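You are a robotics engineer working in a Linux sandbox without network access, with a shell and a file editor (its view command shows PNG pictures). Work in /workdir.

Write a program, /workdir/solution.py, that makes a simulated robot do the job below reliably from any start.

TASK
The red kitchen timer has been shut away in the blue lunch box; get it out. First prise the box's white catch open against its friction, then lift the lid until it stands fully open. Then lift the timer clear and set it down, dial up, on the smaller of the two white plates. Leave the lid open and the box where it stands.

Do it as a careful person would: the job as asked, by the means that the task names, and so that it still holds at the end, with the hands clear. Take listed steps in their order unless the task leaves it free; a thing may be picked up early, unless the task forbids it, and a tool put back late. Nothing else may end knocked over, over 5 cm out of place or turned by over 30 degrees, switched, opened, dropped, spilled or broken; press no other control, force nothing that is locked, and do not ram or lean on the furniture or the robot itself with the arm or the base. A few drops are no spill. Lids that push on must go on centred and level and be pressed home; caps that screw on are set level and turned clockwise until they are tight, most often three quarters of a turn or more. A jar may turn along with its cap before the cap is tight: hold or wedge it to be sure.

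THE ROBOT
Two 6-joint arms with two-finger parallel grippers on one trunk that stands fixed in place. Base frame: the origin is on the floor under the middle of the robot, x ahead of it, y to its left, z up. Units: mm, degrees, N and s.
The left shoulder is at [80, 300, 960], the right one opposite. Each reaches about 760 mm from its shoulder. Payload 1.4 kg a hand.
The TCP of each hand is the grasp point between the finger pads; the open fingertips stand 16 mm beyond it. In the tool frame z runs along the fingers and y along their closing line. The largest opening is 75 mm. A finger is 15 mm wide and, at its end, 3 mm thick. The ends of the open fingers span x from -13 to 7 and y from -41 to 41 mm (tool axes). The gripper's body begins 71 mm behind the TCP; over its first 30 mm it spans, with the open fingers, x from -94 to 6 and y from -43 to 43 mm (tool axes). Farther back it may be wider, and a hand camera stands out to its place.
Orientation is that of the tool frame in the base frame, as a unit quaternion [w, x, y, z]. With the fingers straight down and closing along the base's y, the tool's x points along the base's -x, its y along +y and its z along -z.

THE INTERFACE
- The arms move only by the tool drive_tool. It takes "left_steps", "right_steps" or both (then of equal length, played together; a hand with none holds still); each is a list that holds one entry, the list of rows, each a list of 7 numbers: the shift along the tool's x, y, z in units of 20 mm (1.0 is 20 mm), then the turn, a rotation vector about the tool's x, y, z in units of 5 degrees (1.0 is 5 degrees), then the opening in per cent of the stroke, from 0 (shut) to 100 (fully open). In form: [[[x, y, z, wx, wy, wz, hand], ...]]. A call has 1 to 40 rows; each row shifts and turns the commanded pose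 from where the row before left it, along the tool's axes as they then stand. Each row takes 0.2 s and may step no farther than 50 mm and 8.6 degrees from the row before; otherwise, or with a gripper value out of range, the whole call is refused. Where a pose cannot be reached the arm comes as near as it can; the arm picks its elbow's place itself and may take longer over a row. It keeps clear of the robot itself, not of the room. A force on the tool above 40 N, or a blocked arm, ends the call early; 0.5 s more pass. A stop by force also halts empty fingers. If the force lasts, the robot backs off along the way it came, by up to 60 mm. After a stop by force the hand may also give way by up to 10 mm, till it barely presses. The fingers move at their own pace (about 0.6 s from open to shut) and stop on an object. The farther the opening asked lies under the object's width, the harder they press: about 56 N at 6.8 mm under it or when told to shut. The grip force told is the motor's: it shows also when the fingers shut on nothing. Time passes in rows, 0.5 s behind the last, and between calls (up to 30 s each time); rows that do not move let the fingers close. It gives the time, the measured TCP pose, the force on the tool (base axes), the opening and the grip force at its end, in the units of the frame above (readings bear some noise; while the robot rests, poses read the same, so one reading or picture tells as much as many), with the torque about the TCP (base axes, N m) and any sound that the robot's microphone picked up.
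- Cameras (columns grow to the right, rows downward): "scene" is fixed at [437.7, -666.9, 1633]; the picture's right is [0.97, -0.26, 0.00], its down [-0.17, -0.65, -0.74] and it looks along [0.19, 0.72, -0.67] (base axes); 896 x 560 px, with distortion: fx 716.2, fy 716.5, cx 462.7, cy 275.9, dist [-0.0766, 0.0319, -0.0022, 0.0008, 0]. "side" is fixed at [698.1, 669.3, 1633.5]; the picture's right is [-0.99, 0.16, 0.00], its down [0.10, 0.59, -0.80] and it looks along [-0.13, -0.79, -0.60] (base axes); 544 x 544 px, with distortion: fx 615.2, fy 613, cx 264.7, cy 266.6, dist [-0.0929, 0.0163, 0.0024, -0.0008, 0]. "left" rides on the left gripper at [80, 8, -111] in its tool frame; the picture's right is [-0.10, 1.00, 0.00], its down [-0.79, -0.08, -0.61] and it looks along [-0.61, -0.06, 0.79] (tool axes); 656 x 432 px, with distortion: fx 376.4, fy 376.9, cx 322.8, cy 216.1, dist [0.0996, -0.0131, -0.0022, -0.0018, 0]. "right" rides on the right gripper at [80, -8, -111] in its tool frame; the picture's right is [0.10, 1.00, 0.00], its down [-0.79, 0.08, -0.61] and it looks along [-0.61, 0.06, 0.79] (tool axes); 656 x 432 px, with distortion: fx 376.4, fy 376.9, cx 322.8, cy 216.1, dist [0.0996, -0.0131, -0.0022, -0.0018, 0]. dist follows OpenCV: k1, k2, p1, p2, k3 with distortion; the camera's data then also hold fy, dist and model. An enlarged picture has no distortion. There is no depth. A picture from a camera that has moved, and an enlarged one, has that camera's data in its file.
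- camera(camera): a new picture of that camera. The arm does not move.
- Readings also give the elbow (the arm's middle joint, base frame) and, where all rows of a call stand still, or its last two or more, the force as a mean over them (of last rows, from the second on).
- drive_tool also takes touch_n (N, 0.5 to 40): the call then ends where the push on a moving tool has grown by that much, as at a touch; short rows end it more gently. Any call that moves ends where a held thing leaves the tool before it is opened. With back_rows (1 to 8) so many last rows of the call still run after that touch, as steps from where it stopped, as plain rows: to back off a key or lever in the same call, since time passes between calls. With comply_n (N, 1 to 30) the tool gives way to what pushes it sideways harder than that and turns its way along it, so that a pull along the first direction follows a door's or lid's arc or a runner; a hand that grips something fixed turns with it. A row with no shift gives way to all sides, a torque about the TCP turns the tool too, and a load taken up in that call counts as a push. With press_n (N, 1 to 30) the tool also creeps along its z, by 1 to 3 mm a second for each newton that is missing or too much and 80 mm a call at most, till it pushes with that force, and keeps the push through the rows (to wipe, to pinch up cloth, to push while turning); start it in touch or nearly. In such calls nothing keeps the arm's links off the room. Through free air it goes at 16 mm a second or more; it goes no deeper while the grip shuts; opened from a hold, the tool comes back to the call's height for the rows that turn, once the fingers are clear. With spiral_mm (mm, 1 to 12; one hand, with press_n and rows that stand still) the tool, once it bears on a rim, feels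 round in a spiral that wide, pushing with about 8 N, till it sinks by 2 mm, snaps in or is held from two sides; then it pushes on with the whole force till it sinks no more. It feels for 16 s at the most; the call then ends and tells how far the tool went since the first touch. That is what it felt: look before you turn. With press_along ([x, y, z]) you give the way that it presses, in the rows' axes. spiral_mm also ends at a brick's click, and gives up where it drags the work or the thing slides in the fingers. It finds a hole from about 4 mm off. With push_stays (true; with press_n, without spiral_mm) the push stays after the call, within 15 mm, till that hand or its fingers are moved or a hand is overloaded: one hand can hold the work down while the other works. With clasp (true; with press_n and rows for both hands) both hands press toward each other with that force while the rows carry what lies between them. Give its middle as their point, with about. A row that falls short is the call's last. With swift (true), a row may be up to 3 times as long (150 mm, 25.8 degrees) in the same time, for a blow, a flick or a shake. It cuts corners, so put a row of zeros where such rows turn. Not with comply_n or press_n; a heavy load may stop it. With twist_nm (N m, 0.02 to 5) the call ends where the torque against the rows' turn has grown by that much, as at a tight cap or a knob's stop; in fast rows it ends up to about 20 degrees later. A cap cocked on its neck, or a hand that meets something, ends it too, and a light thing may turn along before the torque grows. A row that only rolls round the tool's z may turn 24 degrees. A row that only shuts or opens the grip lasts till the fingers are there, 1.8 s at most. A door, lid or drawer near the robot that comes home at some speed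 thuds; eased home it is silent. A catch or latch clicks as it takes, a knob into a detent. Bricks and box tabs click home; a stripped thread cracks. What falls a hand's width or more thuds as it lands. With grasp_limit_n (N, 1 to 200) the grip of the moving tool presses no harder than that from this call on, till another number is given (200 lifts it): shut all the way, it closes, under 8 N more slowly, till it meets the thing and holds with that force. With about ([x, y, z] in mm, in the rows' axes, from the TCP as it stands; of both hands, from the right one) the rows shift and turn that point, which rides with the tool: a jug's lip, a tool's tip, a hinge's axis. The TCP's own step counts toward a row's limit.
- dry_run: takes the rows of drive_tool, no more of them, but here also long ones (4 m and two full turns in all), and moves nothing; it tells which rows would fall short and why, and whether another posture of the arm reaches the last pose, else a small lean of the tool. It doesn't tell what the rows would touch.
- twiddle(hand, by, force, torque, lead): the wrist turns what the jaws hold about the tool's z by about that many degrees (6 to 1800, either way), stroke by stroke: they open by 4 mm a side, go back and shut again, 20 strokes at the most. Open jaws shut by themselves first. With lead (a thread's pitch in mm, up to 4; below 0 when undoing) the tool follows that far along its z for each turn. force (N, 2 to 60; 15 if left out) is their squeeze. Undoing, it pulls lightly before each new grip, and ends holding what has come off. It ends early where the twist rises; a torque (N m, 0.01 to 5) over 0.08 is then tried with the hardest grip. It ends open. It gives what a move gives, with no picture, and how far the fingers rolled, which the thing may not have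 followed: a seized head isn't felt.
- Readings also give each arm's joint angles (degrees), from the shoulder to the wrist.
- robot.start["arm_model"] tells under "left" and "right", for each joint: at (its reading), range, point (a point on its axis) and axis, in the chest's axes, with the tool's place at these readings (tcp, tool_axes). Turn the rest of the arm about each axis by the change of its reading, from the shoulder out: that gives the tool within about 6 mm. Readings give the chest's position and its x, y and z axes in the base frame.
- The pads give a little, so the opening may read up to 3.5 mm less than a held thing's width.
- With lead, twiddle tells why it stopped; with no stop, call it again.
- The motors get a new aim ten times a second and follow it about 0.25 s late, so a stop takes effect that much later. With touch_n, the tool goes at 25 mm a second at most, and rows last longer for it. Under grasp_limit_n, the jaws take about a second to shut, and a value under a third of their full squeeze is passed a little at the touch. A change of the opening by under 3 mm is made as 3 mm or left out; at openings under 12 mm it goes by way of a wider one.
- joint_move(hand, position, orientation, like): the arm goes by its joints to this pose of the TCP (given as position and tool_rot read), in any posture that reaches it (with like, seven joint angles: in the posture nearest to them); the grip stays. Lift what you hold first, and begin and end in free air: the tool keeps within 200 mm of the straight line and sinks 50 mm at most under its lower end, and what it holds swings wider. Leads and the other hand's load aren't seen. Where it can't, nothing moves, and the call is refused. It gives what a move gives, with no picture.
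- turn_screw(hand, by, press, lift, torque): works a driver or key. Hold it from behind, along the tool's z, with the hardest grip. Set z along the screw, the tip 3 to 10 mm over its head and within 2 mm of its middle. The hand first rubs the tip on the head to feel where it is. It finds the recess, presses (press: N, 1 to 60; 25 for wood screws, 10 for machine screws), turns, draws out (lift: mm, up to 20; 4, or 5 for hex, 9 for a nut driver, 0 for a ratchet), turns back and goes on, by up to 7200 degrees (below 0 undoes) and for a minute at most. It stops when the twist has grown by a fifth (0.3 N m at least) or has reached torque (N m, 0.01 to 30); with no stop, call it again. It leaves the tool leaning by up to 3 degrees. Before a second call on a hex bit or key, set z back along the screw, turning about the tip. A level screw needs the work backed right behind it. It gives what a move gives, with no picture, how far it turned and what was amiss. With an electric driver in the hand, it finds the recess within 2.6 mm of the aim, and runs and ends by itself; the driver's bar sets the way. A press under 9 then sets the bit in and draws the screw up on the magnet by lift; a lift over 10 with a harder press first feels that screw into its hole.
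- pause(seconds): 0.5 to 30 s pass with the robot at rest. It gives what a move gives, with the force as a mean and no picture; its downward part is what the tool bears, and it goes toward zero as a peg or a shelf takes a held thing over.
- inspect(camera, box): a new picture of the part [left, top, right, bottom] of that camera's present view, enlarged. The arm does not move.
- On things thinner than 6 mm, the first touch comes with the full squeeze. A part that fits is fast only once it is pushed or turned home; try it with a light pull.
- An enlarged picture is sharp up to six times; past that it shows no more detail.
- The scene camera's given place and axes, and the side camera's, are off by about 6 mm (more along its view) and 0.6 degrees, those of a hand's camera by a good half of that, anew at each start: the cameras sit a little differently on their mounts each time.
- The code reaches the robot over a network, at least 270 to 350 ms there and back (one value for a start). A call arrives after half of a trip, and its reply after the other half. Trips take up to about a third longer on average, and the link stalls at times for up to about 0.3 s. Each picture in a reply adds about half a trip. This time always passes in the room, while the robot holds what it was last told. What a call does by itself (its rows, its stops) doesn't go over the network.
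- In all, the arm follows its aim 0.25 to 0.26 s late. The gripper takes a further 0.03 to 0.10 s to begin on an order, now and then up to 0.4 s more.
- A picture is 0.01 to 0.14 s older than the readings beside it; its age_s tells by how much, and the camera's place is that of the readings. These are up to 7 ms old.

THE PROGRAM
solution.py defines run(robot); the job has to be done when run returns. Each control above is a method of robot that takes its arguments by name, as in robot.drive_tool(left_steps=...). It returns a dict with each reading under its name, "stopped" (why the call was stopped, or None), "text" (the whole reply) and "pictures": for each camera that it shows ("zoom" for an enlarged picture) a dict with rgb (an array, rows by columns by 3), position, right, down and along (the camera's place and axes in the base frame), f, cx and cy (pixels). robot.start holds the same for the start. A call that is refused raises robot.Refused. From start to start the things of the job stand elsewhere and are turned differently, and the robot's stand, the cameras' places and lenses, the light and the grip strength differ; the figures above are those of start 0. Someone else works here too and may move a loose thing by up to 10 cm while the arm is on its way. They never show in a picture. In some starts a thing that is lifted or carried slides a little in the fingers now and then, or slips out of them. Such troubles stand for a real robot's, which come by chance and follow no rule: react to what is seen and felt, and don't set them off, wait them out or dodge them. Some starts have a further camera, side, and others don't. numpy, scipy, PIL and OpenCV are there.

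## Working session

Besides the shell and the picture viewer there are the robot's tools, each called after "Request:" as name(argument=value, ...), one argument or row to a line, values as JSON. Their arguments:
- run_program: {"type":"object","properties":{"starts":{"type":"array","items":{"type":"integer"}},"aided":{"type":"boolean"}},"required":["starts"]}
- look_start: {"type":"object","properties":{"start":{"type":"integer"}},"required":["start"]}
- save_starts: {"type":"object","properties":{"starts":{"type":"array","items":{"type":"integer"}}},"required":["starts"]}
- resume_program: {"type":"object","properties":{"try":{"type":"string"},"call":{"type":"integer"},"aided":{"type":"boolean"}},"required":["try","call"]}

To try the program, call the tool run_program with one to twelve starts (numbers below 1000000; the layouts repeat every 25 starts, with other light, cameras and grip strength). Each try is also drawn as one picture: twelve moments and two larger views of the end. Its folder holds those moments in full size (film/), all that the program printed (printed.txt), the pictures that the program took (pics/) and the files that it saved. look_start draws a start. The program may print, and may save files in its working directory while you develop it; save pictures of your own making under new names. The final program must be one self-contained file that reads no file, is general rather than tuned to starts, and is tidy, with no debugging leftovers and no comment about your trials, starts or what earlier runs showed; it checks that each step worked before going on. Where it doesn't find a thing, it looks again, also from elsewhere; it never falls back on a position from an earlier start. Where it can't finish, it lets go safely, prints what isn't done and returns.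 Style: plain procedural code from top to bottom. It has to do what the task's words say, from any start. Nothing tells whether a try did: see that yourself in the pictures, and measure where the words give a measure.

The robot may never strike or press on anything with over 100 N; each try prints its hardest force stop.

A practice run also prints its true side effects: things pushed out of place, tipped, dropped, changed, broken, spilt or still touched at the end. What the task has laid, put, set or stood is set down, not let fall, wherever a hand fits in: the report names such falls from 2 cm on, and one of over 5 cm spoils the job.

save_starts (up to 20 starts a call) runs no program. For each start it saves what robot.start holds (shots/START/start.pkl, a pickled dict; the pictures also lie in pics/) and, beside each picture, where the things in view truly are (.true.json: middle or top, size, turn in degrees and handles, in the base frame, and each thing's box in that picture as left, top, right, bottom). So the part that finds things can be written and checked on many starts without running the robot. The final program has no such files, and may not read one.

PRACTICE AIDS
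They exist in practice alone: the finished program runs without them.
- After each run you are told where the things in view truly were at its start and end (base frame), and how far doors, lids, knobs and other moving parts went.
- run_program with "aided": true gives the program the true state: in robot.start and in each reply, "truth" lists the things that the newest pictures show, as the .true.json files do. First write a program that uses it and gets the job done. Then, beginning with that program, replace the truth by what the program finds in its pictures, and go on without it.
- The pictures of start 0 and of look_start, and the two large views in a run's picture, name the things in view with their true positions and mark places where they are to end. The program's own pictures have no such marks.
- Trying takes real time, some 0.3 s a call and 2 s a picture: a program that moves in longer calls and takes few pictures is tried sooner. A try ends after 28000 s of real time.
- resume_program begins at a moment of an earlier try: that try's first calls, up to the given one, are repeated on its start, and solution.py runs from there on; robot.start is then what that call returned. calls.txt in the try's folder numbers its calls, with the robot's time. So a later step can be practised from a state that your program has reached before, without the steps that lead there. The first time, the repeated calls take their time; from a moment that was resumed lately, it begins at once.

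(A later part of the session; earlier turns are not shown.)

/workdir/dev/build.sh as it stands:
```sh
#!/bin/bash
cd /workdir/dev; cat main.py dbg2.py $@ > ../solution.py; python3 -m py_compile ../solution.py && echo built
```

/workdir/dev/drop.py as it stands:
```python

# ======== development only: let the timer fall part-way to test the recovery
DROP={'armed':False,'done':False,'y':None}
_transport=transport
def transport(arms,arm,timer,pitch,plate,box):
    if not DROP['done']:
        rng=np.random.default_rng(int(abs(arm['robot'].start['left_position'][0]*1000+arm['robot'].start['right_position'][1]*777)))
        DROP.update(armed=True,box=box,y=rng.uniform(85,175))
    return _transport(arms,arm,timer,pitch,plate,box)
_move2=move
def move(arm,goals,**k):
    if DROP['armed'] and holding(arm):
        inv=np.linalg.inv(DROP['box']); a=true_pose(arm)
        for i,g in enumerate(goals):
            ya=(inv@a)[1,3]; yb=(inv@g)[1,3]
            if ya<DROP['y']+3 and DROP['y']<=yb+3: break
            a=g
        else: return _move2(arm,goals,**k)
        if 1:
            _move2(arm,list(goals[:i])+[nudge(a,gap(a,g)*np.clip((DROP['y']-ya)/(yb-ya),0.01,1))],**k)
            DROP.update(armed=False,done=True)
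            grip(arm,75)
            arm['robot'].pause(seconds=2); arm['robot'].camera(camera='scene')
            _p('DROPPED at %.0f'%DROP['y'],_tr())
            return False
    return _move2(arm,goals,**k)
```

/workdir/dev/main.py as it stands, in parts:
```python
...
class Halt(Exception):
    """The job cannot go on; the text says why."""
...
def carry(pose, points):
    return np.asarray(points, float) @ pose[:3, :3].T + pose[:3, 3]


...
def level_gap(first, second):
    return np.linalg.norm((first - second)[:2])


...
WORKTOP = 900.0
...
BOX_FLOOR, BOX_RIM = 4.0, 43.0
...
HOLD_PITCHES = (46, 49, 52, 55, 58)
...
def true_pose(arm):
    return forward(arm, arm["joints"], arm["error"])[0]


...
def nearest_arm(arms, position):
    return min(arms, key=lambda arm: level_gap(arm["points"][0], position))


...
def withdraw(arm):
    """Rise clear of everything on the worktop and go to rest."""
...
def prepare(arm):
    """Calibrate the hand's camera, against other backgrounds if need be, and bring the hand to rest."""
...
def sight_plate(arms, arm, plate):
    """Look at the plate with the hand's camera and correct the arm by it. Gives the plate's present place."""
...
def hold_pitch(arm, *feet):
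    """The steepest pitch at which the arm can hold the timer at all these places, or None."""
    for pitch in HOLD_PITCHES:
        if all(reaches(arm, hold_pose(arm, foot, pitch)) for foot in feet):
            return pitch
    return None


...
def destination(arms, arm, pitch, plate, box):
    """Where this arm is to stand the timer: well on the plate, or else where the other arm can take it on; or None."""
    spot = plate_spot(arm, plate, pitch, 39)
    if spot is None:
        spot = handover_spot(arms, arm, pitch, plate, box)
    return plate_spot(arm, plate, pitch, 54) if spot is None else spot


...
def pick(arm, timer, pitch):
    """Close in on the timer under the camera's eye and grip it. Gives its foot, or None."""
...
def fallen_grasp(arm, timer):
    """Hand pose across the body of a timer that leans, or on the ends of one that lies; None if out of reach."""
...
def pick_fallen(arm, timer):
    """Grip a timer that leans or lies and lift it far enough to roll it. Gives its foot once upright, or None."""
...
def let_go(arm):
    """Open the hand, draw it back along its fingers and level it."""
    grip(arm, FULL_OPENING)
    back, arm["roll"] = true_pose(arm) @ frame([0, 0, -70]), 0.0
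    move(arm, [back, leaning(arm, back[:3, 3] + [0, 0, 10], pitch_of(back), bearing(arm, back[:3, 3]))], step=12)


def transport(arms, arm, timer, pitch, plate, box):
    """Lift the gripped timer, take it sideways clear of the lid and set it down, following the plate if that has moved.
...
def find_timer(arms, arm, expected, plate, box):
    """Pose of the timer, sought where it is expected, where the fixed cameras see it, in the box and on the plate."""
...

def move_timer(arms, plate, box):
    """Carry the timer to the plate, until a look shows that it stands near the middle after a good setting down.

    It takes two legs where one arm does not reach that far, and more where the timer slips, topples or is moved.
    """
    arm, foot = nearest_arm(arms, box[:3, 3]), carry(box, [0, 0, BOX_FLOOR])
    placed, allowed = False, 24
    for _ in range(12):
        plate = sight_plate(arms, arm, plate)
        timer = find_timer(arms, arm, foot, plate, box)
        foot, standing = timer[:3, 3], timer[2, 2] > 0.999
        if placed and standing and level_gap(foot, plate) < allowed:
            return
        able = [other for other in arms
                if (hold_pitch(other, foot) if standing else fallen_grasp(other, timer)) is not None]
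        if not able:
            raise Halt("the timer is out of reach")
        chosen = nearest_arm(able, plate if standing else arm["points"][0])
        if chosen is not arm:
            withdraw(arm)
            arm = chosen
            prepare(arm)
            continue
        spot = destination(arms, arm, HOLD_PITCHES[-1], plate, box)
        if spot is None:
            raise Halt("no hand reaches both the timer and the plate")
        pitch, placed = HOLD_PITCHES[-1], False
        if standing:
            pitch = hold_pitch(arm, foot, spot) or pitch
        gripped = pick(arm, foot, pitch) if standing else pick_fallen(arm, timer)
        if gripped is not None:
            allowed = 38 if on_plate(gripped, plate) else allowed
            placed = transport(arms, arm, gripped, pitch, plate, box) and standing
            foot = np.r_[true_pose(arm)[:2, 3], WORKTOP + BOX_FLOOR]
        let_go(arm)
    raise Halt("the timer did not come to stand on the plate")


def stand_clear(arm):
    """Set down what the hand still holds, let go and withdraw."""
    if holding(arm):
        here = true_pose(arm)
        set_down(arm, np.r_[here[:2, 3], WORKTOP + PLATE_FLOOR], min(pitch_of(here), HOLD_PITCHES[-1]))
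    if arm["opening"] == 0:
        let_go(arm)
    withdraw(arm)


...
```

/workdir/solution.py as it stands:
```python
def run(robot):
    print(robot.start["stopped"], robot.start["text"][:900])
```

View /tmp/m.png

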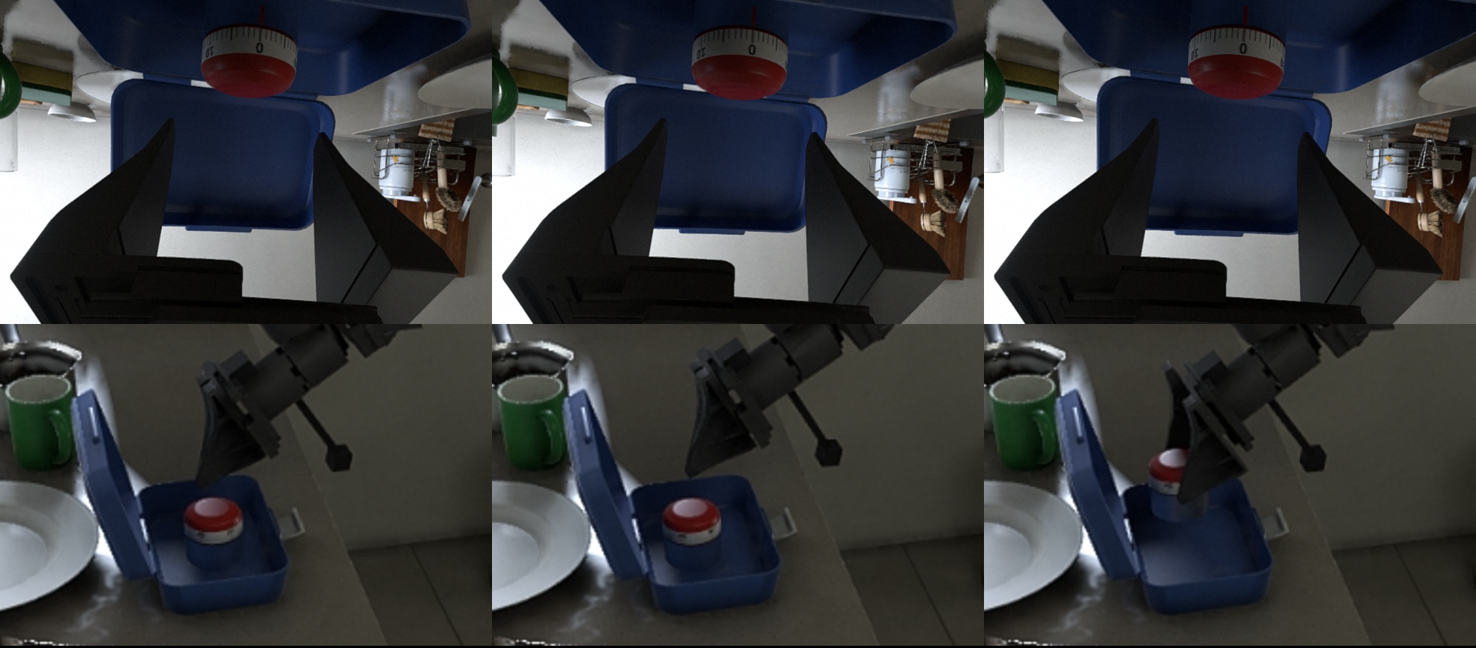

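```bash
cd /workdir/dev; python3 - <<'E'
s=open('main.py').read()
i=s.index('def move_timer'); j=s.index('def stand_clear')
s=s[:i]+'''def move_timer(arms, plate, box):
    """Carry the timer to the plate, until a look shows it standing there as near the middle as the arms can put it.

    It takes two legs where one arm does not reach that far, and more where the timer slips, topples or is moved.
    """
    arm, foot, placer = nearest_arm(arms, box[:3, 3]), carry(box, [0, 0, BOX_FLOOR]), None
    for _ in range(12):
        plate = sight_plate(arms, arm, plate)
        timer = find_timer(arms, arm, foot, plate, box)
        foot, standing = timer[:3, 3], timer[2, 2] > 0.999
        able = [other for other in arms
                if (hold_pitch(other, foot) if standing else fallen_grasp(other, timer)) is not None]
        chosen = nearest_arm(able, plate if standing else arm["points"][0]) if able else placer
        if placer is not None and standing and level_gap(foot, plate) < (42 if chosen is placer else 24):
            return
        if not able:
            raise Halt("the timer is out of reach")
        if chosen is not arm:
            withdraw(arm)
            arm = chosen
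            prepare(arm)
            continue
        spot = destination(arms, arm, HOLD_PITCHES[-1], plate, box)
        if spot is None:
            raise Halt("no hand reaches both the timer and the plate")
        pitch, placer = HOLD_PITCHES[-1], None
        if standing:
            pitch = hold_pitch(arm, foot, spot) or pitch
        gripped = pick(arm, foot, pitch) if standing else pick_fallen(arm, timer)
        if gripped is not None:
            if transport(arms, arm, gripped, pitch, plate, box) and standing:
                placer = arm
            foot = np.r_[true_pose(arm)[:2, 3], WORKTOP + BOX_FLOOR]
        let_go(arm)
    raise Halt("the timer did not come to stand on the plate")


'''+s[j:]
open('main.py','w').write(s)
E
./build.sh drop.py; sed -i 's/rng.uniform(85,175)/rng.uniform(85,175)/' drop.py
```

```text
built
```

Request:
run_program(
  starts=[53,56,69,172,197,146,170,173,174,151],
  aided=true,
)

```text
start 53: the program ran to its end; ended at 312 s after 171 calls; force stops 0; side effects: none; picture: runs/027_start53/film.png
truly, at the start (base frame, mm): lunch box catch middle [594.0, -170.0, 944.0], turned to 0.0 degrees (shut 0.0, open 70.0); lunch box lid middle [667.0, -170.0, 967.0], turned to -0.0 degrees (shut 0.0, open 105.0); crumby side plate middle [665.0, 80.0, 910.0], turned -90.0 degrees; lunch box middle [670.0, -170.0, 921.0], turned -90.0 degrees; cutlery unit drawer middle [798.0, -130.0, 777.0], slid to 0.0 (shut 0.0, open 565.0)
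truly, at the end (base frame, mm): lunch box catch middle [580.0, -174.0, 931.0], turned to 69.9 degrees (shut 0.0, open 70.0); lunch box lid middle [777.0, -168.0, 1010.0], turned to 105.0 degrees (shut 0.0, open 105.0); kitchen timer middle [659.0, 88.0, 923.0], turned 49.0 degrees; crumby side plate middle [665.0, 80.0, 910.0], turned -90.0 degrees; lunch box middle [665.0, -171.0, 921.0], turned -88.0 degrees; dial middle [659.0, 88.0, 954.0], turned to 0.1 degrees (shut 0.0, open 355.0)
truly, parts that move: lunch box catch turns from 0 (shut) to 70 (open) degrees: 0 at the start, 0 to 69.9 on the way, 69.9 at the end; lunch box lid turns from 0 (shut) to 105 (open) degrees: -0 at the start, -0 to 105 on the way, 105 at the end; cutlery unit drawer slides from 0 (shut) to 565 (open) mm: 0 at the start, 0 to 0 on the way, 0 at the end; dial turns from 0 (shut) to 355 (open) degrees: 0 at the start, 0 to 0.1 on the way, 0.1 at the end
Done: the lunch box stands open and the timer is on the small plate.

start 56: the program ran to its end; ended at 244 s after 144 calls; force stops 0; side effects: none; picture: runs/027_start56/film.png
truly, at the start (base frame, mm): lunch box catch middle [594.0, -170.0, 944.0], turned to 0.0 degrees (shut 0.0, open 70.0); lunch box lid middle [667.0, -170.0, 967.0], turned to -0.0 degrees (shut 0.0, open 105.0); crumby side plate middle [608.0, 83.0, 910.0], turned 7.0 degrees; lunch box middle [670.0, -170.0, 921.0], turned -90.0 degrees; cutlery unit drawer middle [798.0, -130.0, 777.0], slid to 0.0 (shut 0.0, open 565.0)
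truly, at the end (base frame, mm): lunch box catch middle [590.0, -174.0, 931.0], turned to 69.2 degrees (shut 0.0, open 70.0); lunch box lid middle [787.0, -168.0, 1010.0], turned to 105.0 degrees (shut 0.0, open 105.0); kitchen timer middle [610.0, 85.0, 923.0], turned -41.0 degrees; crumby side plate middle [609.0, 84.0, 910.0], turned 8.0 degrees; lunch box middle [675.0, -171.0, 921.0], turned -88.0 degrees; dial middle [610.0, 85.0, 954.0], turned to 0.2 degrees (shut 0.0, open 355.0)
truly, parts that move: lunch box catch turns from 0 (shut) to 70 (open) degrees: 0 at the start, 0 to 69.2 on the way, 69.2 at the end; lunch box lid turns from 0 (shut) to 105 (open) degrees: -0 at the start, -0 to 105 on the way, 105 at the end; cutlery unit drawer slides from 0 (shut) to 565 (open) mm: 0 at the start, 0 to 0 on the way, 0 at the end; dial turns from 0 (shut) to 355 (open) degrees: 0 at the start, 0 to 0.2 on the way, 0.2 at the end
Done: the lunch box stands open and the timer is on the small plate.

start 69: the program ran to its end; ended at 263 s after 148 calls; force stops 0; side effects: timer tipped; picture: runs/027_start69/film.png
truly, at the start (base frame, mm): lunch box catch middle [544.0, -120.0, 944.0], turned to 0.0 degrees (shut 0.0, open 70.0); lunch box lid middle [617.0, -120.0, 967.0], turned to -0.0 degrees (shut 0.0, open 105.0); crumby side plate middle [601.0, 143.0, 910.0], turned -177.0 degrees; lunch box middle [620.0, -120.0, 921.0], turned -90.0 degrees; used mug middle [785.0, -375.0, 947.0], turned 110.0 degrees; cutlery unit drawer middle [748.0, -80.0, 777.0], slid to 0.0 (shut 0.0, open 565.0)
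truly, at the end (base frame, mm): lunch box catch middle [523.0, -76.0, 931.0], turned to 70.0 degrees (shut 0.0, open 70.0); lunch box lid middle [716.0, -117.0, 1010.0], turned to 105.0 degrees (shut 0.0, open 105.0); kitchen timer middle [718.0, 16.0, 931.0], turned -41.0 degrees; crumby side plate middle [600.0, 143.0, 910.0], turned -176.0 degrees; lunch box middle [607.0, -94.0, 921.0], turned -102.0 degrees; used mug middle [785.0, -375.0, 947.0], turned 110.0 degrees; dial middle [738.0, 38.0, 931.0], turned to 1.0 degrees (shut 0.0, open 355.0)
truly, parts that move: lunch box catch turns from 0 (shut) to 70 (open) degrees: 0 at the start, 0 to 70 on the way, 70 at the end; lunch box lid turns from 0 (shut) to 105 (open) degrees: -0 at the start, -0 to 105 on the way, 105 at the end; cutlery unit drawer slides from 0 (shut) to 565 (open) mm: 0 at the start, 0 to 0 on the way, 0 at the end; dial turns from 0 (shut) to 355 (open) degrees: 0 at the start, 0 to 5 on the way, 1 at the end
Stopped, as the timer was not found. Not done: stand the timer on the small plate.

start 172: the program ran to its end; ended at 257 s after 146 calls; force stops 0; side effects: none; picture: runs/027_start172/film.png
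truly, at the start (base frame, mm): lunch box catch middle [594.0, -220.0, 944.0], turned to 0.0 degrees (shut 0.0, open 70.0); lunch box lid middle [667.0, -220.0, 967.0], turned to -0.0 degrees (shut 0.0, open 105.0); crumby side plate middle [744.0, 72.0, 910.0], turned 168.0 degrees; lunch box middle [670.0, -220.0, 921.0], turned -90.0 degrees; cutlery unit drawer middle [798.0, -180.0, 777.0], slid to 0.0 (shut 0.0, open 565.0)
truly, at the end (base frame, mm): lunch box catch middle [594.0, -221.0, 931.0], turned to 70.0 degrees (shut 0.0, open 70.0); lunch box lid middle [792.0, -219.0, 1010.0], turned to 105.0 degrees (shut 0.0, open 105.0); kitchen timer middle [720.0, 76.0, 923.0], turned -26.0 degrees; crumby side plate middle [744.0, 72.0, 910.0], turned 168.0 degrees; lunch box middle [680.0, -221.0, 921.0], turned -89.0 degrees; dial middle [720.0, 76.0, 954.0], turned to 0.0 degrees (shut 0.0, open 355.0)
truly, parts that move: lunch box catch turns from 0 (shut) to 70 (open) degrees: 0 at the start, 0 to 70 on the way, 70 at the end; lunch box lid turns from 0 (shut) to 105 (open) degrees: -0 at the start, -0 to 105 on the way, 105 at the end; cutlery unit drawer slides from 0 (shut) to 565 (open) mm: 0 at the start, 0 to 0 on the way, 0 at the end; dial turns from 0 (shut) to 355 (open) degrees: 0 at the start, 0 to 2.4 on the way, 0 at the end; clip jaw turns from -20 (shut) to 24 (open) degrees: -0 at the start, -0 to -0 on the way, -0 at the end
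Done: the lunch box stands open and the timer is on the small plate.

start 197: the program ran to its end; ended at 273 s after 159 calls; force stops 0; side effects: none; picture: runs/027_start197/film.png
truly, at the start (base frame, mm): lunch box catch middle [594.0, -220.0, 944.0], turned to 0.0 degrees (shut 0.0, open 70.0); lunch box lid middle [667.0, -220.0, 967.0], turned to -0.0 degrees (shut 0.0, open 105.0); crumby side plate middle [744.0, 72.0, 910.0], turned 168.0 degrees; lunch box middle [670.0, -220.0, 921.0], turned -90.0 degrees; cutlery unit drawer middle [798.0, -180.0, 777.0], slid to 0.0 (shut 0.0, open 565.0)
truly, at the end (base frame, mm): lunch box catch middle [582.0, -224.0, 931.0], turned to 69.1 degrees (shut 0.0, open 70.0); lunch box lid middle [780.0, -214.0, 1010.0], turned to 105.0 degrees (shut 0.0, open 105.0); kitchen timer middle [716.0, 78.0, 923.0], turned -52.0 degrees; crumby side plate middle [744.0, 72.0, 910.0], turned 168.0 degrees; lunch box middle [668.0, -220.0, 921.0], turned -87.0 degrees; dial middle [716.0, 78.0, 954.0], turned to 0.0 degrees (shut 0.0, open 355.0)
truly, parts that move: lunch box catch turns from 0 (shut) to 70 (open) degrees: 0 at the start, 0 to 69.1 on the way, 69.1 at the end; lunch box lid turns from 0 (shut) to 105 (open) degrees: -0 at the start, -0 to 105 on the way, 105 at the end; cutlery unit drawer slides from 0 (shut) to 565 (open) mm: 0 at the start, 0 to 0 on the way, 0 at the end; dial turns from 0 (shut) to 355 (open) degrees: 0 at the start, 0 to 0.1 on the way, 0 at the end; clip jaw turns from -20 (shut) to 24 (open) degrees: -0 at the start, -0 to -0 on the way, -0 at the end
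Done: the lunch box stands open and the timer is on the small plate.

start 146: the program ran to its end; ended at 243 s after 133 calls; force stops 0; side effects: none; picture: runs/027_start146/film.png
truly, at the start (base frame, mm): lunch box catch middle [544.0, -220.0, 944.0], turned to 0.0 degrees (shut 0.0, open 70.0); lunch box lid middle [617.0, -220.0, 967.0], turned to -0.0 degrees (shut 0.0, open 105.0); crumby side plate middle [654.0, 66.0, 910.0], turned -2.0 degrees; lunch box middle [620.0, -220.0, 921.0], turned -90.0 degrees; cutlery unit drawer middle [748.0, -180.0, 777.0], slid to 0.0 (shut 0.0, open 565.0); used mug middle [785.0, -475.0, 947.0], turned 110.0 degrees
truly, at the end (base frame, mm): lunch box catch middle [540.0, -221.0, 931.0], turned to 69.6 degrees (shut 0.0, open 70.0); lunch box lid middle [737.0, -218.0, 1010.0], turned to 105.0 degrees (shut 0.0, open 105.0); kitchen timer middle [653.0, 63.0, 923.0], turned -60.0 degrees; crumby side plate middle [654.0, 66.0, 910.0], turned -2.0 degrees; lunch box middle [625.0, -220.0, 921.0], turned -89.0 degrees; dial middle [653.0, 63.0, 954.0], turned to 0.7 degrees (shut 0.0, open 355.0); cutlery unit drawer middle [748.0, -180.0, 777.0], slid to 0.0 (shut 0.0, open 565.0); used mug middle [785.0, -475.0, 947.0], turned 110.0 degrees
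truly, parts that move: lunch box catch turns from 0 (shut) to 70 (open) degrees: 0 at the start, 0 to 69.6 on the way, 69.6 at the end; lunch box lid turns from 0 (shut) to 105 (open) degrees: -0 at the start, -0 to 105 on the way, 105 at the end; cutlery unit drawer slides from 0 (shut) to 565 (open) mm: 0 at the start, 0 to 0 on the way, 0 at the end; dial turns from 0 (shut) to 355 (open) degrees: 0 at the start, 0 to 0.8 on the way, 0.7 at the end; clip jaw turns from -20 (shut) to 24 (open) degrees: -0 at the start, -0 to -0 on the way, -0 at the end
Done: the lunch box stands open and the timer is on the small plate.

start 170: the program ran to its end; ended at 274 s after 152 calls; force stops 0; side effects: none; picture: runs/027_start170/film.png
truly, at the start (base frame, mm): lunch box catch middle [544.0, -170.0, 944.0], turned to 0.0 degrees (shut 0.0, open 70.0); lunch box lid middle [617.0, -170.0, 967.0], turned to -0.0 degrees (shut 0.0, open 105.0); crumby side plate middle [582.0, 84.0, 910.0], turned 17.0 degrees; lunch box middle [620.0, -170.0, 921.0], turned -90.0 degrees; cutlery unit drawer middle [748.0, -130.0, 777.0], slid to 0.0 (shut 0.0, open 565.0); used mug middle [785.0, -425.0, 947.0], turned 110.0 degrees
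truly, at the end (base frame, mm): lunch box catch middle [542.0, -173.0, 931.0], turned to 69.7 degrees (shut 0.0, open 70.0); lunch box lid middle [739.0, -165.0, 1010.0], turned to 105.0 degrees (shut 0.0, open 105.0); kitchen timer middle [579.0, 89.0, 923.0], turned -29.0 degrees; crumby side plate middle [582.0, 84.0, 910.0], turned 17.0 degrees; lunch box middle [627.0, -169.0, 921.0], turned -88.0 degrees; dial middle [579.0, 89.0, 954.0], turned to 0.9 degrees (shut 0.0, open 355.0); used mug middle [785.0, -425.0, 947.0], turned 110.0 degrees; cutlery unit drawer middle [748.0, -130.0, 777.0], slid to 0.0 (shut 0.0, open 565.0)
truly, parts that move: lunch box catch turns from 0 (shut) to 70 (open) degrees: 0 at the start, 0 to 69.7 on the way, 69.7 at the end; lunch box lid turns from 0 (shut) to 105 (open) degrees: -0 at the start, -0 to 105 on the way, 105 at the end; cutlery unit drawer slides from 0 (shut) to 565 (open) mm: 0 at the start, 0 to 0 on the way, 0 at the end; dial turns from 0 (shut) to 355 (open) degrees: 0 at the start, 0 to 3.6 on the way, 0.9 at the end
Done: the lunch box stands open and the timer is on the small plate.

start 173: the program ran to its end; ended at 270 s after 159 calls; force stops 0; side effects: none; picture: runs/027_start173/film.png
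truly, at the start (base frame, mm): lunch box catch middle [544.0, -170.0, 944.0], turned to 0.0 degrees (shut 0.0, open 70.0); lunch box lid middle [617.0, -170.0, 967.0], turned to -0.0 degrees (shut 0.0, open 105.0); crumby side plate middle [583.0, 78.0, 910.0], turned 160.0 degrees; lunch box middle [620.0, -170.0, 921.0], turned -90.0 degrees; cutlery unit drawer middle [748.0, -130.0, 777.0], slid to 0.0 (shut 0.0, open 565.0); used mug middle [785.0, -425.0, 947.0], turned 110.0 degrees
truly, at the end (base frame, mm): lunch box catch middle [543.0, -201.0, 931.0], turned to 68.4 degrees (shut 0.0, open 70.0); lunch box lid middle [739.0, -181.0, 1010.0], turned to 105.0 degrees (shut 0.0, open 105.0); kitchen timer middle [584.0, 81.0, 923.0], turned -66.0 degrees; crumby side plate middle [579.0, 77.0, 910.0], turned 164.0 degrees; lunch box middle [628.0, -192.0, 921.0], turned -84.0 degrees; dial middle [584.0, 81.0, 954.0], turned to 1.0 degrees (shut 0.0, open 355.0); used mug middle [785.0, -425.0, 947.0], turned 110.0 degrees
truly, parts that move: lunch box catch turns from 0 (shut) to 70 (open) degrees: 0 at the start, 0 to 68.4 on the way, 68.4 at the end; lunch box lid turns from 0 (shut) to 105 (open) degrees: -0 at the start, -0 to 105 on the way, 105 at the end; cutlery unit drawer slides from 0 (shut) to 565 (open) mm: 0 at the start, 0 to 0 on the way, 0 at the end; dial turns from 0 (shut) to 355 (open) degrees: 0 at the start, 0 to 1.9 on the way, 1 at the end
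Done: the lunch box stands open and the timer is on the small plate.

start 174: the program ran to its end; ended at 251 s after 139 calls; force stops 0; side effects: none; picture: runs/027_start174/film.png
truly, at the start (base frame, mm): lunch box catch middle [594.0, -120.0, 944.0], turned to 0.0 degrees (shut 0.0, open 70.0); lunch box lid middle [667.0, -120.0, 967.0], turned to -0.0 degrees (shut 0.0, open 105.0); crumby side plate middle [623.0, 114.0, 910.0], turned 177.0 degrees; lunch box middle [670.0, -120.0, 921.0], turned -90.0 degrees
truly, at the end (base frame, mm): lunch box catch middle [592.0, -123.0, 931.0], turned to 68.7 degrees (shut 0.0, open 70.0); lunch box lid middle [790.0, -117.0, 1010.0], turned to 105.0 degrees (shut 0.0, open 105.0); kitchen timer middle [626.0, 107.0, 923.0], turned -26.0 degrees; crumby side plate middle [623.0, 114.0, 910.0], turned 177.0 degrees; dial middle [626.0, 107.0, 954.0], turned to 1.0 degrees (shut 0.0, open 355.0); lunch box middle [678.0, -120.0, 921.0], turned -88.0 degrees; used mug middle [835.0, -375.0, 947.0], turned 110.0 degrees
truly, parts that move: lunch box catch turns from 0 (shut) to 70 (open) degrees: 0 at the start, 0 to 68.7 on the way, 68.7 at the end; lunch box lid turns from 0 (shut) to 105 (open) degrees: -0 at the start, -0 to 105 on the way, 105 at the end; cutlery unit drawer slides from 0 (shut) to 565 (open) mm: 0 at the start, 0 to 0 on the way, 0 at the end; dial turns from 0 (shut) to 355 (open) degrees: 0 at the start, 0 to 8.2 on the way, 1 at the end
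Done: the lunch box stands open and the timer is on the small plate.

start 151: the program ran to its end; ended at 190 s after 107 calls; force stops 0; side effects: none; picture: runs/027_start151/film.png
truly, at the start (base frame, mm): lunch box catch middle [544.0, -170.0, 944.0], turned to 0.0 degrees (shut 0.0, open 70.0); lunch box lid middle [617.0, -170.0, 967.0], turned to -0.0 degrees (shut 0.0, open 105.0); crumby side plate middle [680.0, 106.0, 910.0], turned 90.0 degrees; lunch box middle [620.0, -170.0, 921.0], turned -90.0 degrees; cutlery unit drawer middle [748.0, -130.0, 777.0], slid to 0.0 (shut 0.0, open 565.0); used mug middle [785.0, -425.0, 947.0], turned 110.0 degrees
truly, at the end (base frame, mm): lunch box catch middle [544.0, -170.0, 931.0], turned to 69.6 degrees (shut 0.0, open 70.0); lunch box lid middle [742.0, -169.0, 1010.0], turned to 105.0 degrees (shut 0.0, open 105.0); kitchen timer middle [688.0, 109.0, 923.0], turned -57.0 degrees; crumby side plate middle [680.0, 106.0, 910.0], turned 90.0 degrees; lunch box middle [630.0, -169.0, 921.0], turned -90.0 degrees; dial middle [688.0, 109.0, 954.0], turned to 0.0 degrees (shut 0.0, open 355.0); used mug middle [785.0, -425.0, 947.0], turned 110.0 degrees; cutlery unit drawer middle [748.0, -130.0, 777.0], slid to 0.0 (shut 0.0, open 565.0)
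truly, parts that move: lunch box catch turns from 0 (shut) to 70 (open) degrees: 0 at the start, 0 to 69.6 on the way, 69.6 at the end; lunch box lid turns from 0 (shut) to 105 (open) degrees: -0 at the start, -0 to 105 on the way, 105 at the end; cutlery unit drawer slides from 0 (shut) to 565 (open) mm: 0 at the start, 0 to 0 on the way, 0 at the end; dial turns from 0 (shut) to 355 (open) degrees: 0 at the start, 0 to 0 on the way, 0 at the end; clip jaw turns from -20 (shut) to 24 (open) degrees: -0 at the start, -0 to -0 on the way, -0 at the end
Done: the lunch box stands open and the timer is on the small plate.
```

```bash
cd /workdir; sed -n '/DROPPED/,$p' runs/027_start69/dbg.txt | grep -v "shift\|glance plate\|see_plate\|dest" | cut -c1-210; awk '$1>=77 && $1<=125' runs/027_start69/moves.txt | cut -c1-105
```

```text
DROPPED at 107 c=70 l=105 box=[625, -123, 921, -88] tim=[608, 7, 933, -73, 59] pl=[601, 143, 910, -177]
 69 grip 75.0 -> 75.0 [ 601.2   -4.6 1012.3] p60 y28 F [-1.8, -1.6, -1.3]
 78 see_timer FAIL [-23.   -8.2  22.6] [17]  
 81 glance timer_in_room scene [607.2  45.6 904. ] [-23.   -8.2  22.6] [17]
 84 see_timer FAIL [ 16.  -24.    1.7] [17]  
 84 see_fallen ('mid', array([598.4,  14.3, 943.4]), 'axis', array([ 2.8, 89.9, 43.8])) c=70 l=105 box=[625, -123, 921, -88] tim=[608, 7, 933, -73, 59] pl=[601, 143, 910, -177]
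 87 see_fallen ('mid', array([600.4,  21.6, 943.9]), 'axis', array([ 0. , 88.3, 46.9])) c=70 l=105 box=[625, -123, 921, -88] tim=[608, 7, 933, -73, 59] pl=[601, 143, 910, -177]
 89 grip 75.0 -> 74.9 [604.6  21.8 974. ] p49 y1 F [-6.8, -4.4, 2.6]
 98 see_timer FAIL [-1.4  8.7 -1.8] [19]  
101 glance timer_in_room scene [624.5  49.2 904. ] [-1.4  8.7 -1.8] [19]
105 see_timer FAIL [  9.  -22.9   5.5] [19]  
105 see_fallen ('mid', array([616. ,  24. , 943.7]), 'axis', array([14.2, 87.8, 45.7])) c=70 l=105 box=[630, -118, 921, -95] tim=[622, 13, 936, -45, 59] pl=[601, 143, 910, -176]
108 see_fallen ('mid', array([623.9,  28.7, 944.2]), 'axis', array([11.5, 86.3, 49.2])) c=70 l=105 box=[630, -118, 921, -95] tim=[622, 13, 936, -45, 59] pl=[601, 143, 910, -176]
115 grip 0 -> 11.8 [618.2  24.3 945.5] p46 y-7 F [-6.6, -3.4, -0.4]
116 grip 75.0 -> 75.0 [616.5  26.7 940.4] p45 y-8 F [-6.8, -4.0, -1.3]
127 see_timer FAIL [ 66.2 131.5  83.6] [27]  
130 glance timer_in_room scene [741.1  55.9 904. ] [ 66.2 131.5  83.6] [27]
134 see_timer FAIL [-21.2  64.1  43.7] [25]  
134 see_fallen FAIL c=70 l=105 box=[607, -94, 921, -102] tim=[718, 16, 931, -41, 90] pl=[600, 143, 910, -176]
137 glance timer_in_room scene [741.1  55.9 904. ] [-21.2  64.1  43.7] [25]
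140 see_timer FAIL [-19.9  64.8  44.4] [25]  
140 see_fallen FAIL c=70 l=105 box=[607, -94, 921, -102] tim=[718, 16, 931, -41, 90] pl=[600, 143, 910, -176]
143 glance timer_in_room scene [741.1  55.  904. ] [-19.9  64.8  44.4] [25]
146 see_timer FAIL [-17.8  66.8  43.8] [25]  
146 see_fallen FAIL c=70 l=105 box=[607, -94, 921, -102] tim=[718, 16, 931, -41, 90] pl=[600, 143, 910, -176]
calls 148 time 262.8
 79 r goal [ 397.2 -300.9  994.4] p15 y-0 miss [-0.4  1.7  0.3 -0.   0.   0.1] bias [-0.2  0.1 -0.4  0.1 
 80 l goal [397.7 299.2 995.1] p15 y-0 miss [-1.  -0.6 -1.6  0.1  0.4 -0.1] bias [-0.1 -0.1 -0.1 -0.1 -0.
 82 r goal [ 493.1  -26.6 1029. ] p34 y32 miss [ 0.1 -1.9  1.3 -0.2  0.1 -0.2] bias [-0.1  0.   0.  -0.3 
 85 r goal [ 518.4   16.8 1015. ] p44 y-2 miss [0.8 0.6 0.7 0.5 0.1 0.2] bias [ 0.   0.   0.1 -0.2  0.1 -
 88 r goal [600.4  21.6 946.9] p46 y-0 miss [ 4.2  0.2 27.1  1.3 -3.1 -0.5] bias [ 0.   2.   0.3  0.6 -0.
 90 r goal [ 558.6   -4.7 1029.6] p49 y31 miss [ -1.4  -0.1 -22.6  -1.2   2.9   0.2] bias [ 0.1  0.1  0.4
 91 r goal [ 496.    62.1 1025. ] p40 y40 miss [-0.7 -0.6 -1.4 -0.3 -0.   0.3] bias [ 0.1  0.3 -0.1 -0.2 
 95 r goal [ 478.4  -77.1 1054.9] p34 y28 miss [ 0.2  2.4 -3.4 -0.4  0.2  0.4] bias [-0.1 -0.  -0.  -0.2 
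 96 r goal [ 478.4  -77.1 1054.9] p34 y28 miss [-0.3 -0.5 -1.6 -0.   0.4 -0.1] bias [-0.  -0.1 -0.  -0.3 
 99 r goal [ 397.2 -300.9  994.4] p15 y-0 miss [-1.1  0.7 -1.4  0.   0.4  0. ] bias [-0.1 -0.2 -0.1 -0.4 
100 l goal [397.7 299.2 995.1] p15 y-0 miss [ 2.7 -0.2  2.6 -0.  -0.9  0.1] bias [-0.1  0.   0.1  0.1 -0.
102 r goal [ 509.8  -21.8 1029. ] p34 y32 miss [ 0.3 -3.1  3.6 -0.1 -0.4 -0.5] bias [ 0.   0.1 -0.2 -0.4 
103 r goal [ 509.8  -21.8 1029. ] p34 y32 miss [-0.1  0.3  3.4  0.4 -0.5  0. ] bias [ 0.   0.5 -0.5 -0.1 
106 r goal [ 537.    36.7 1015. ] p54 y-9 miss [ 0.6  1.6 -0.1  0.2  0.1  0.3] bias [ 0.   0.1  0.2 -0.4 
109 r goal [623.9  28.7 947.2] p47 y-8 miss [ 2.9 -2.2  8.6 -0.2 -1.3 -0.6] bias [ 0.   0.5  0.5 -0.3 -0.
110 r goal [623.9  28.7 947.2] p47 y-8 miss [ 3.3 -0.4  5.3  0.3 -1.2 -0.2] bias [ 0.1  0.9  0.3  0.6 -0.
111 r goal [623.9  28.7 947.2] p47 y-8 miss [ 2.9  0.6  5.   0.6 -0.7 -0.2] bias [ 0.2  0.8  0.9  0.7 -0.
112 r goal [623.9  28.7 947.2] p47 y-8 miss [ 3.2  1.   4.4  0.8 -1.1 -0.2] bias [ 0.2  1.2  0.2  2.1 -0.
113 r goal [623.9  28.7 947.2] p47 y-8 miss [ 1.3  1.6  2.9  0.3 -0.5  0.3] bias [ 0.2  1.1  0.6  2.2 -0.
114 r goal [623.9  28.7 947.2] p47 y-8 miss [-0.1  1.   3.2  0.3 -0.1  0.3] bias [ 0.2  1.2  0.8  2.1 -0.
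117 r goal [570.9   6.8 999.7] p45 y31 miss [-10.3  -3.  -20.8  -1.9   3.9   0.2] bias [ 0.1  0.2  0.3 -0
118 r goal [ 496.    62.1 1025. ] p40 y40 miss [-0.8 -0.  -5.8 -0.4  0.7  0.3] bias [ 0.1  0.   0.1 -0.2 
119 r goal [ 496.    62.1 1025. ] p40 y40 miss [-1.   0.4  1.6 -0.1 -0.   0.2] bias [ 0.  -0.1  0.7 -0.7 
123 r goal [ 492.7  -67.3 1054.6] p34 y28 miss [-1.7 -0.2 -7.3 -0.7  0.8  0. ] bias [-0.1 -0.2 -0.3 -0.4 
124 r goal [ 492.7  -67.3 1054.6] p34 y28 miss [ 0.2  0.1  4.1  0.3 -0.5  0.1] bias [-0.1 -0.1 -0.2 -0.4 
125 r goal [ 492.7  -67.3 1054.6] p34 y28 miss [-1.1 -0.6  1.4  0.1  0.  -0.1] bias [-0.1  0.1 -0.2 -0.5 
```

View /workdir/runs/027_start69/film.png

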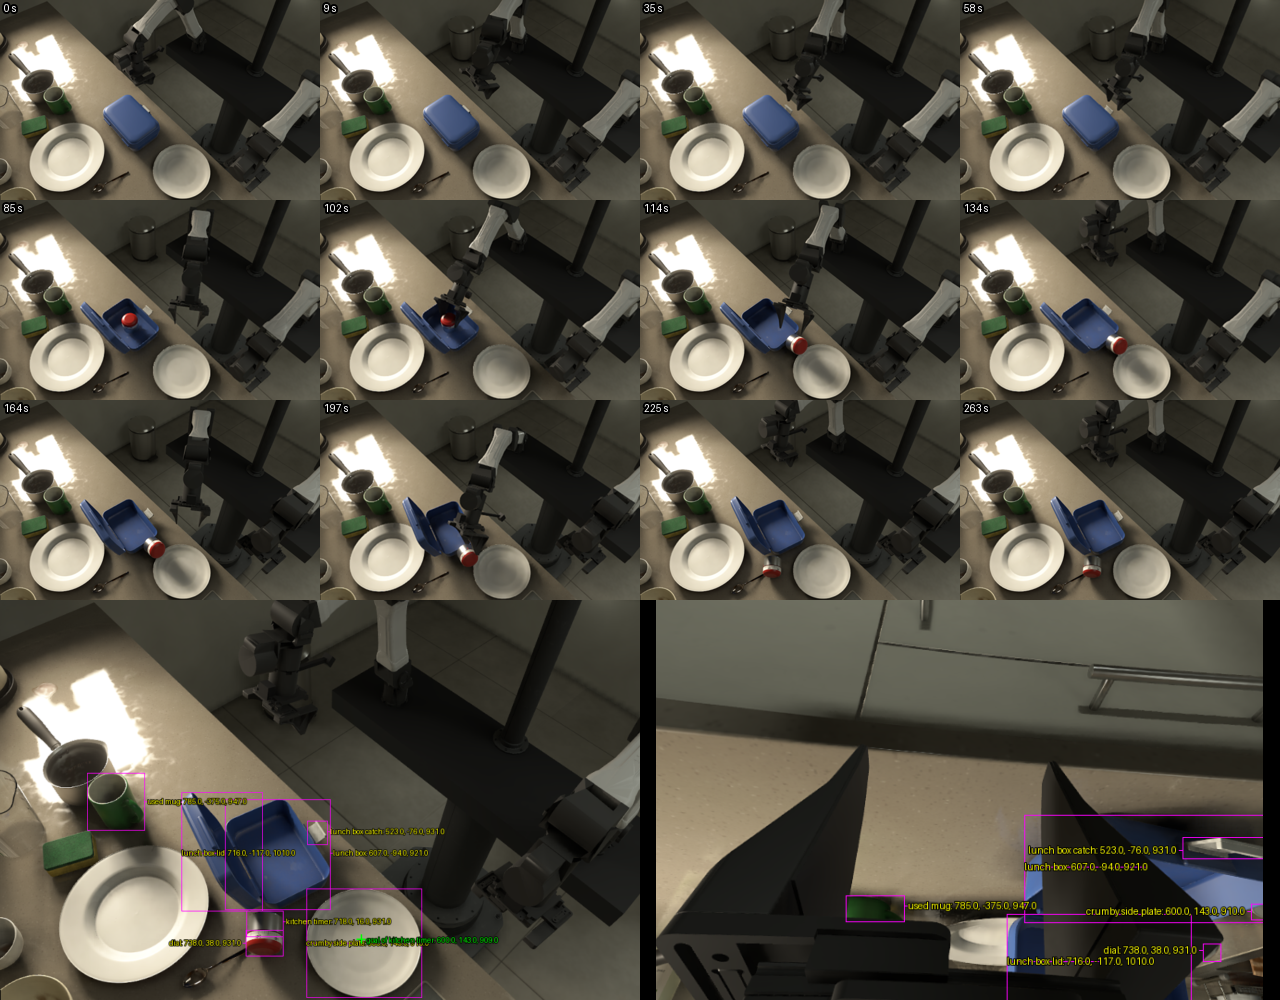

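```bash
cd /workdir/dev; cp main.py ../solution.py; python3 -m py_compile ../solution.py; md5sum ../solution.py; grep -c "truth\|DROP\|pickle" ../solution.py; awk 'length>120' ../solution.py | wc -l
```

```text
0a5341abcf9509ecbea7b539a8561765  ../solution.py
0
0
```

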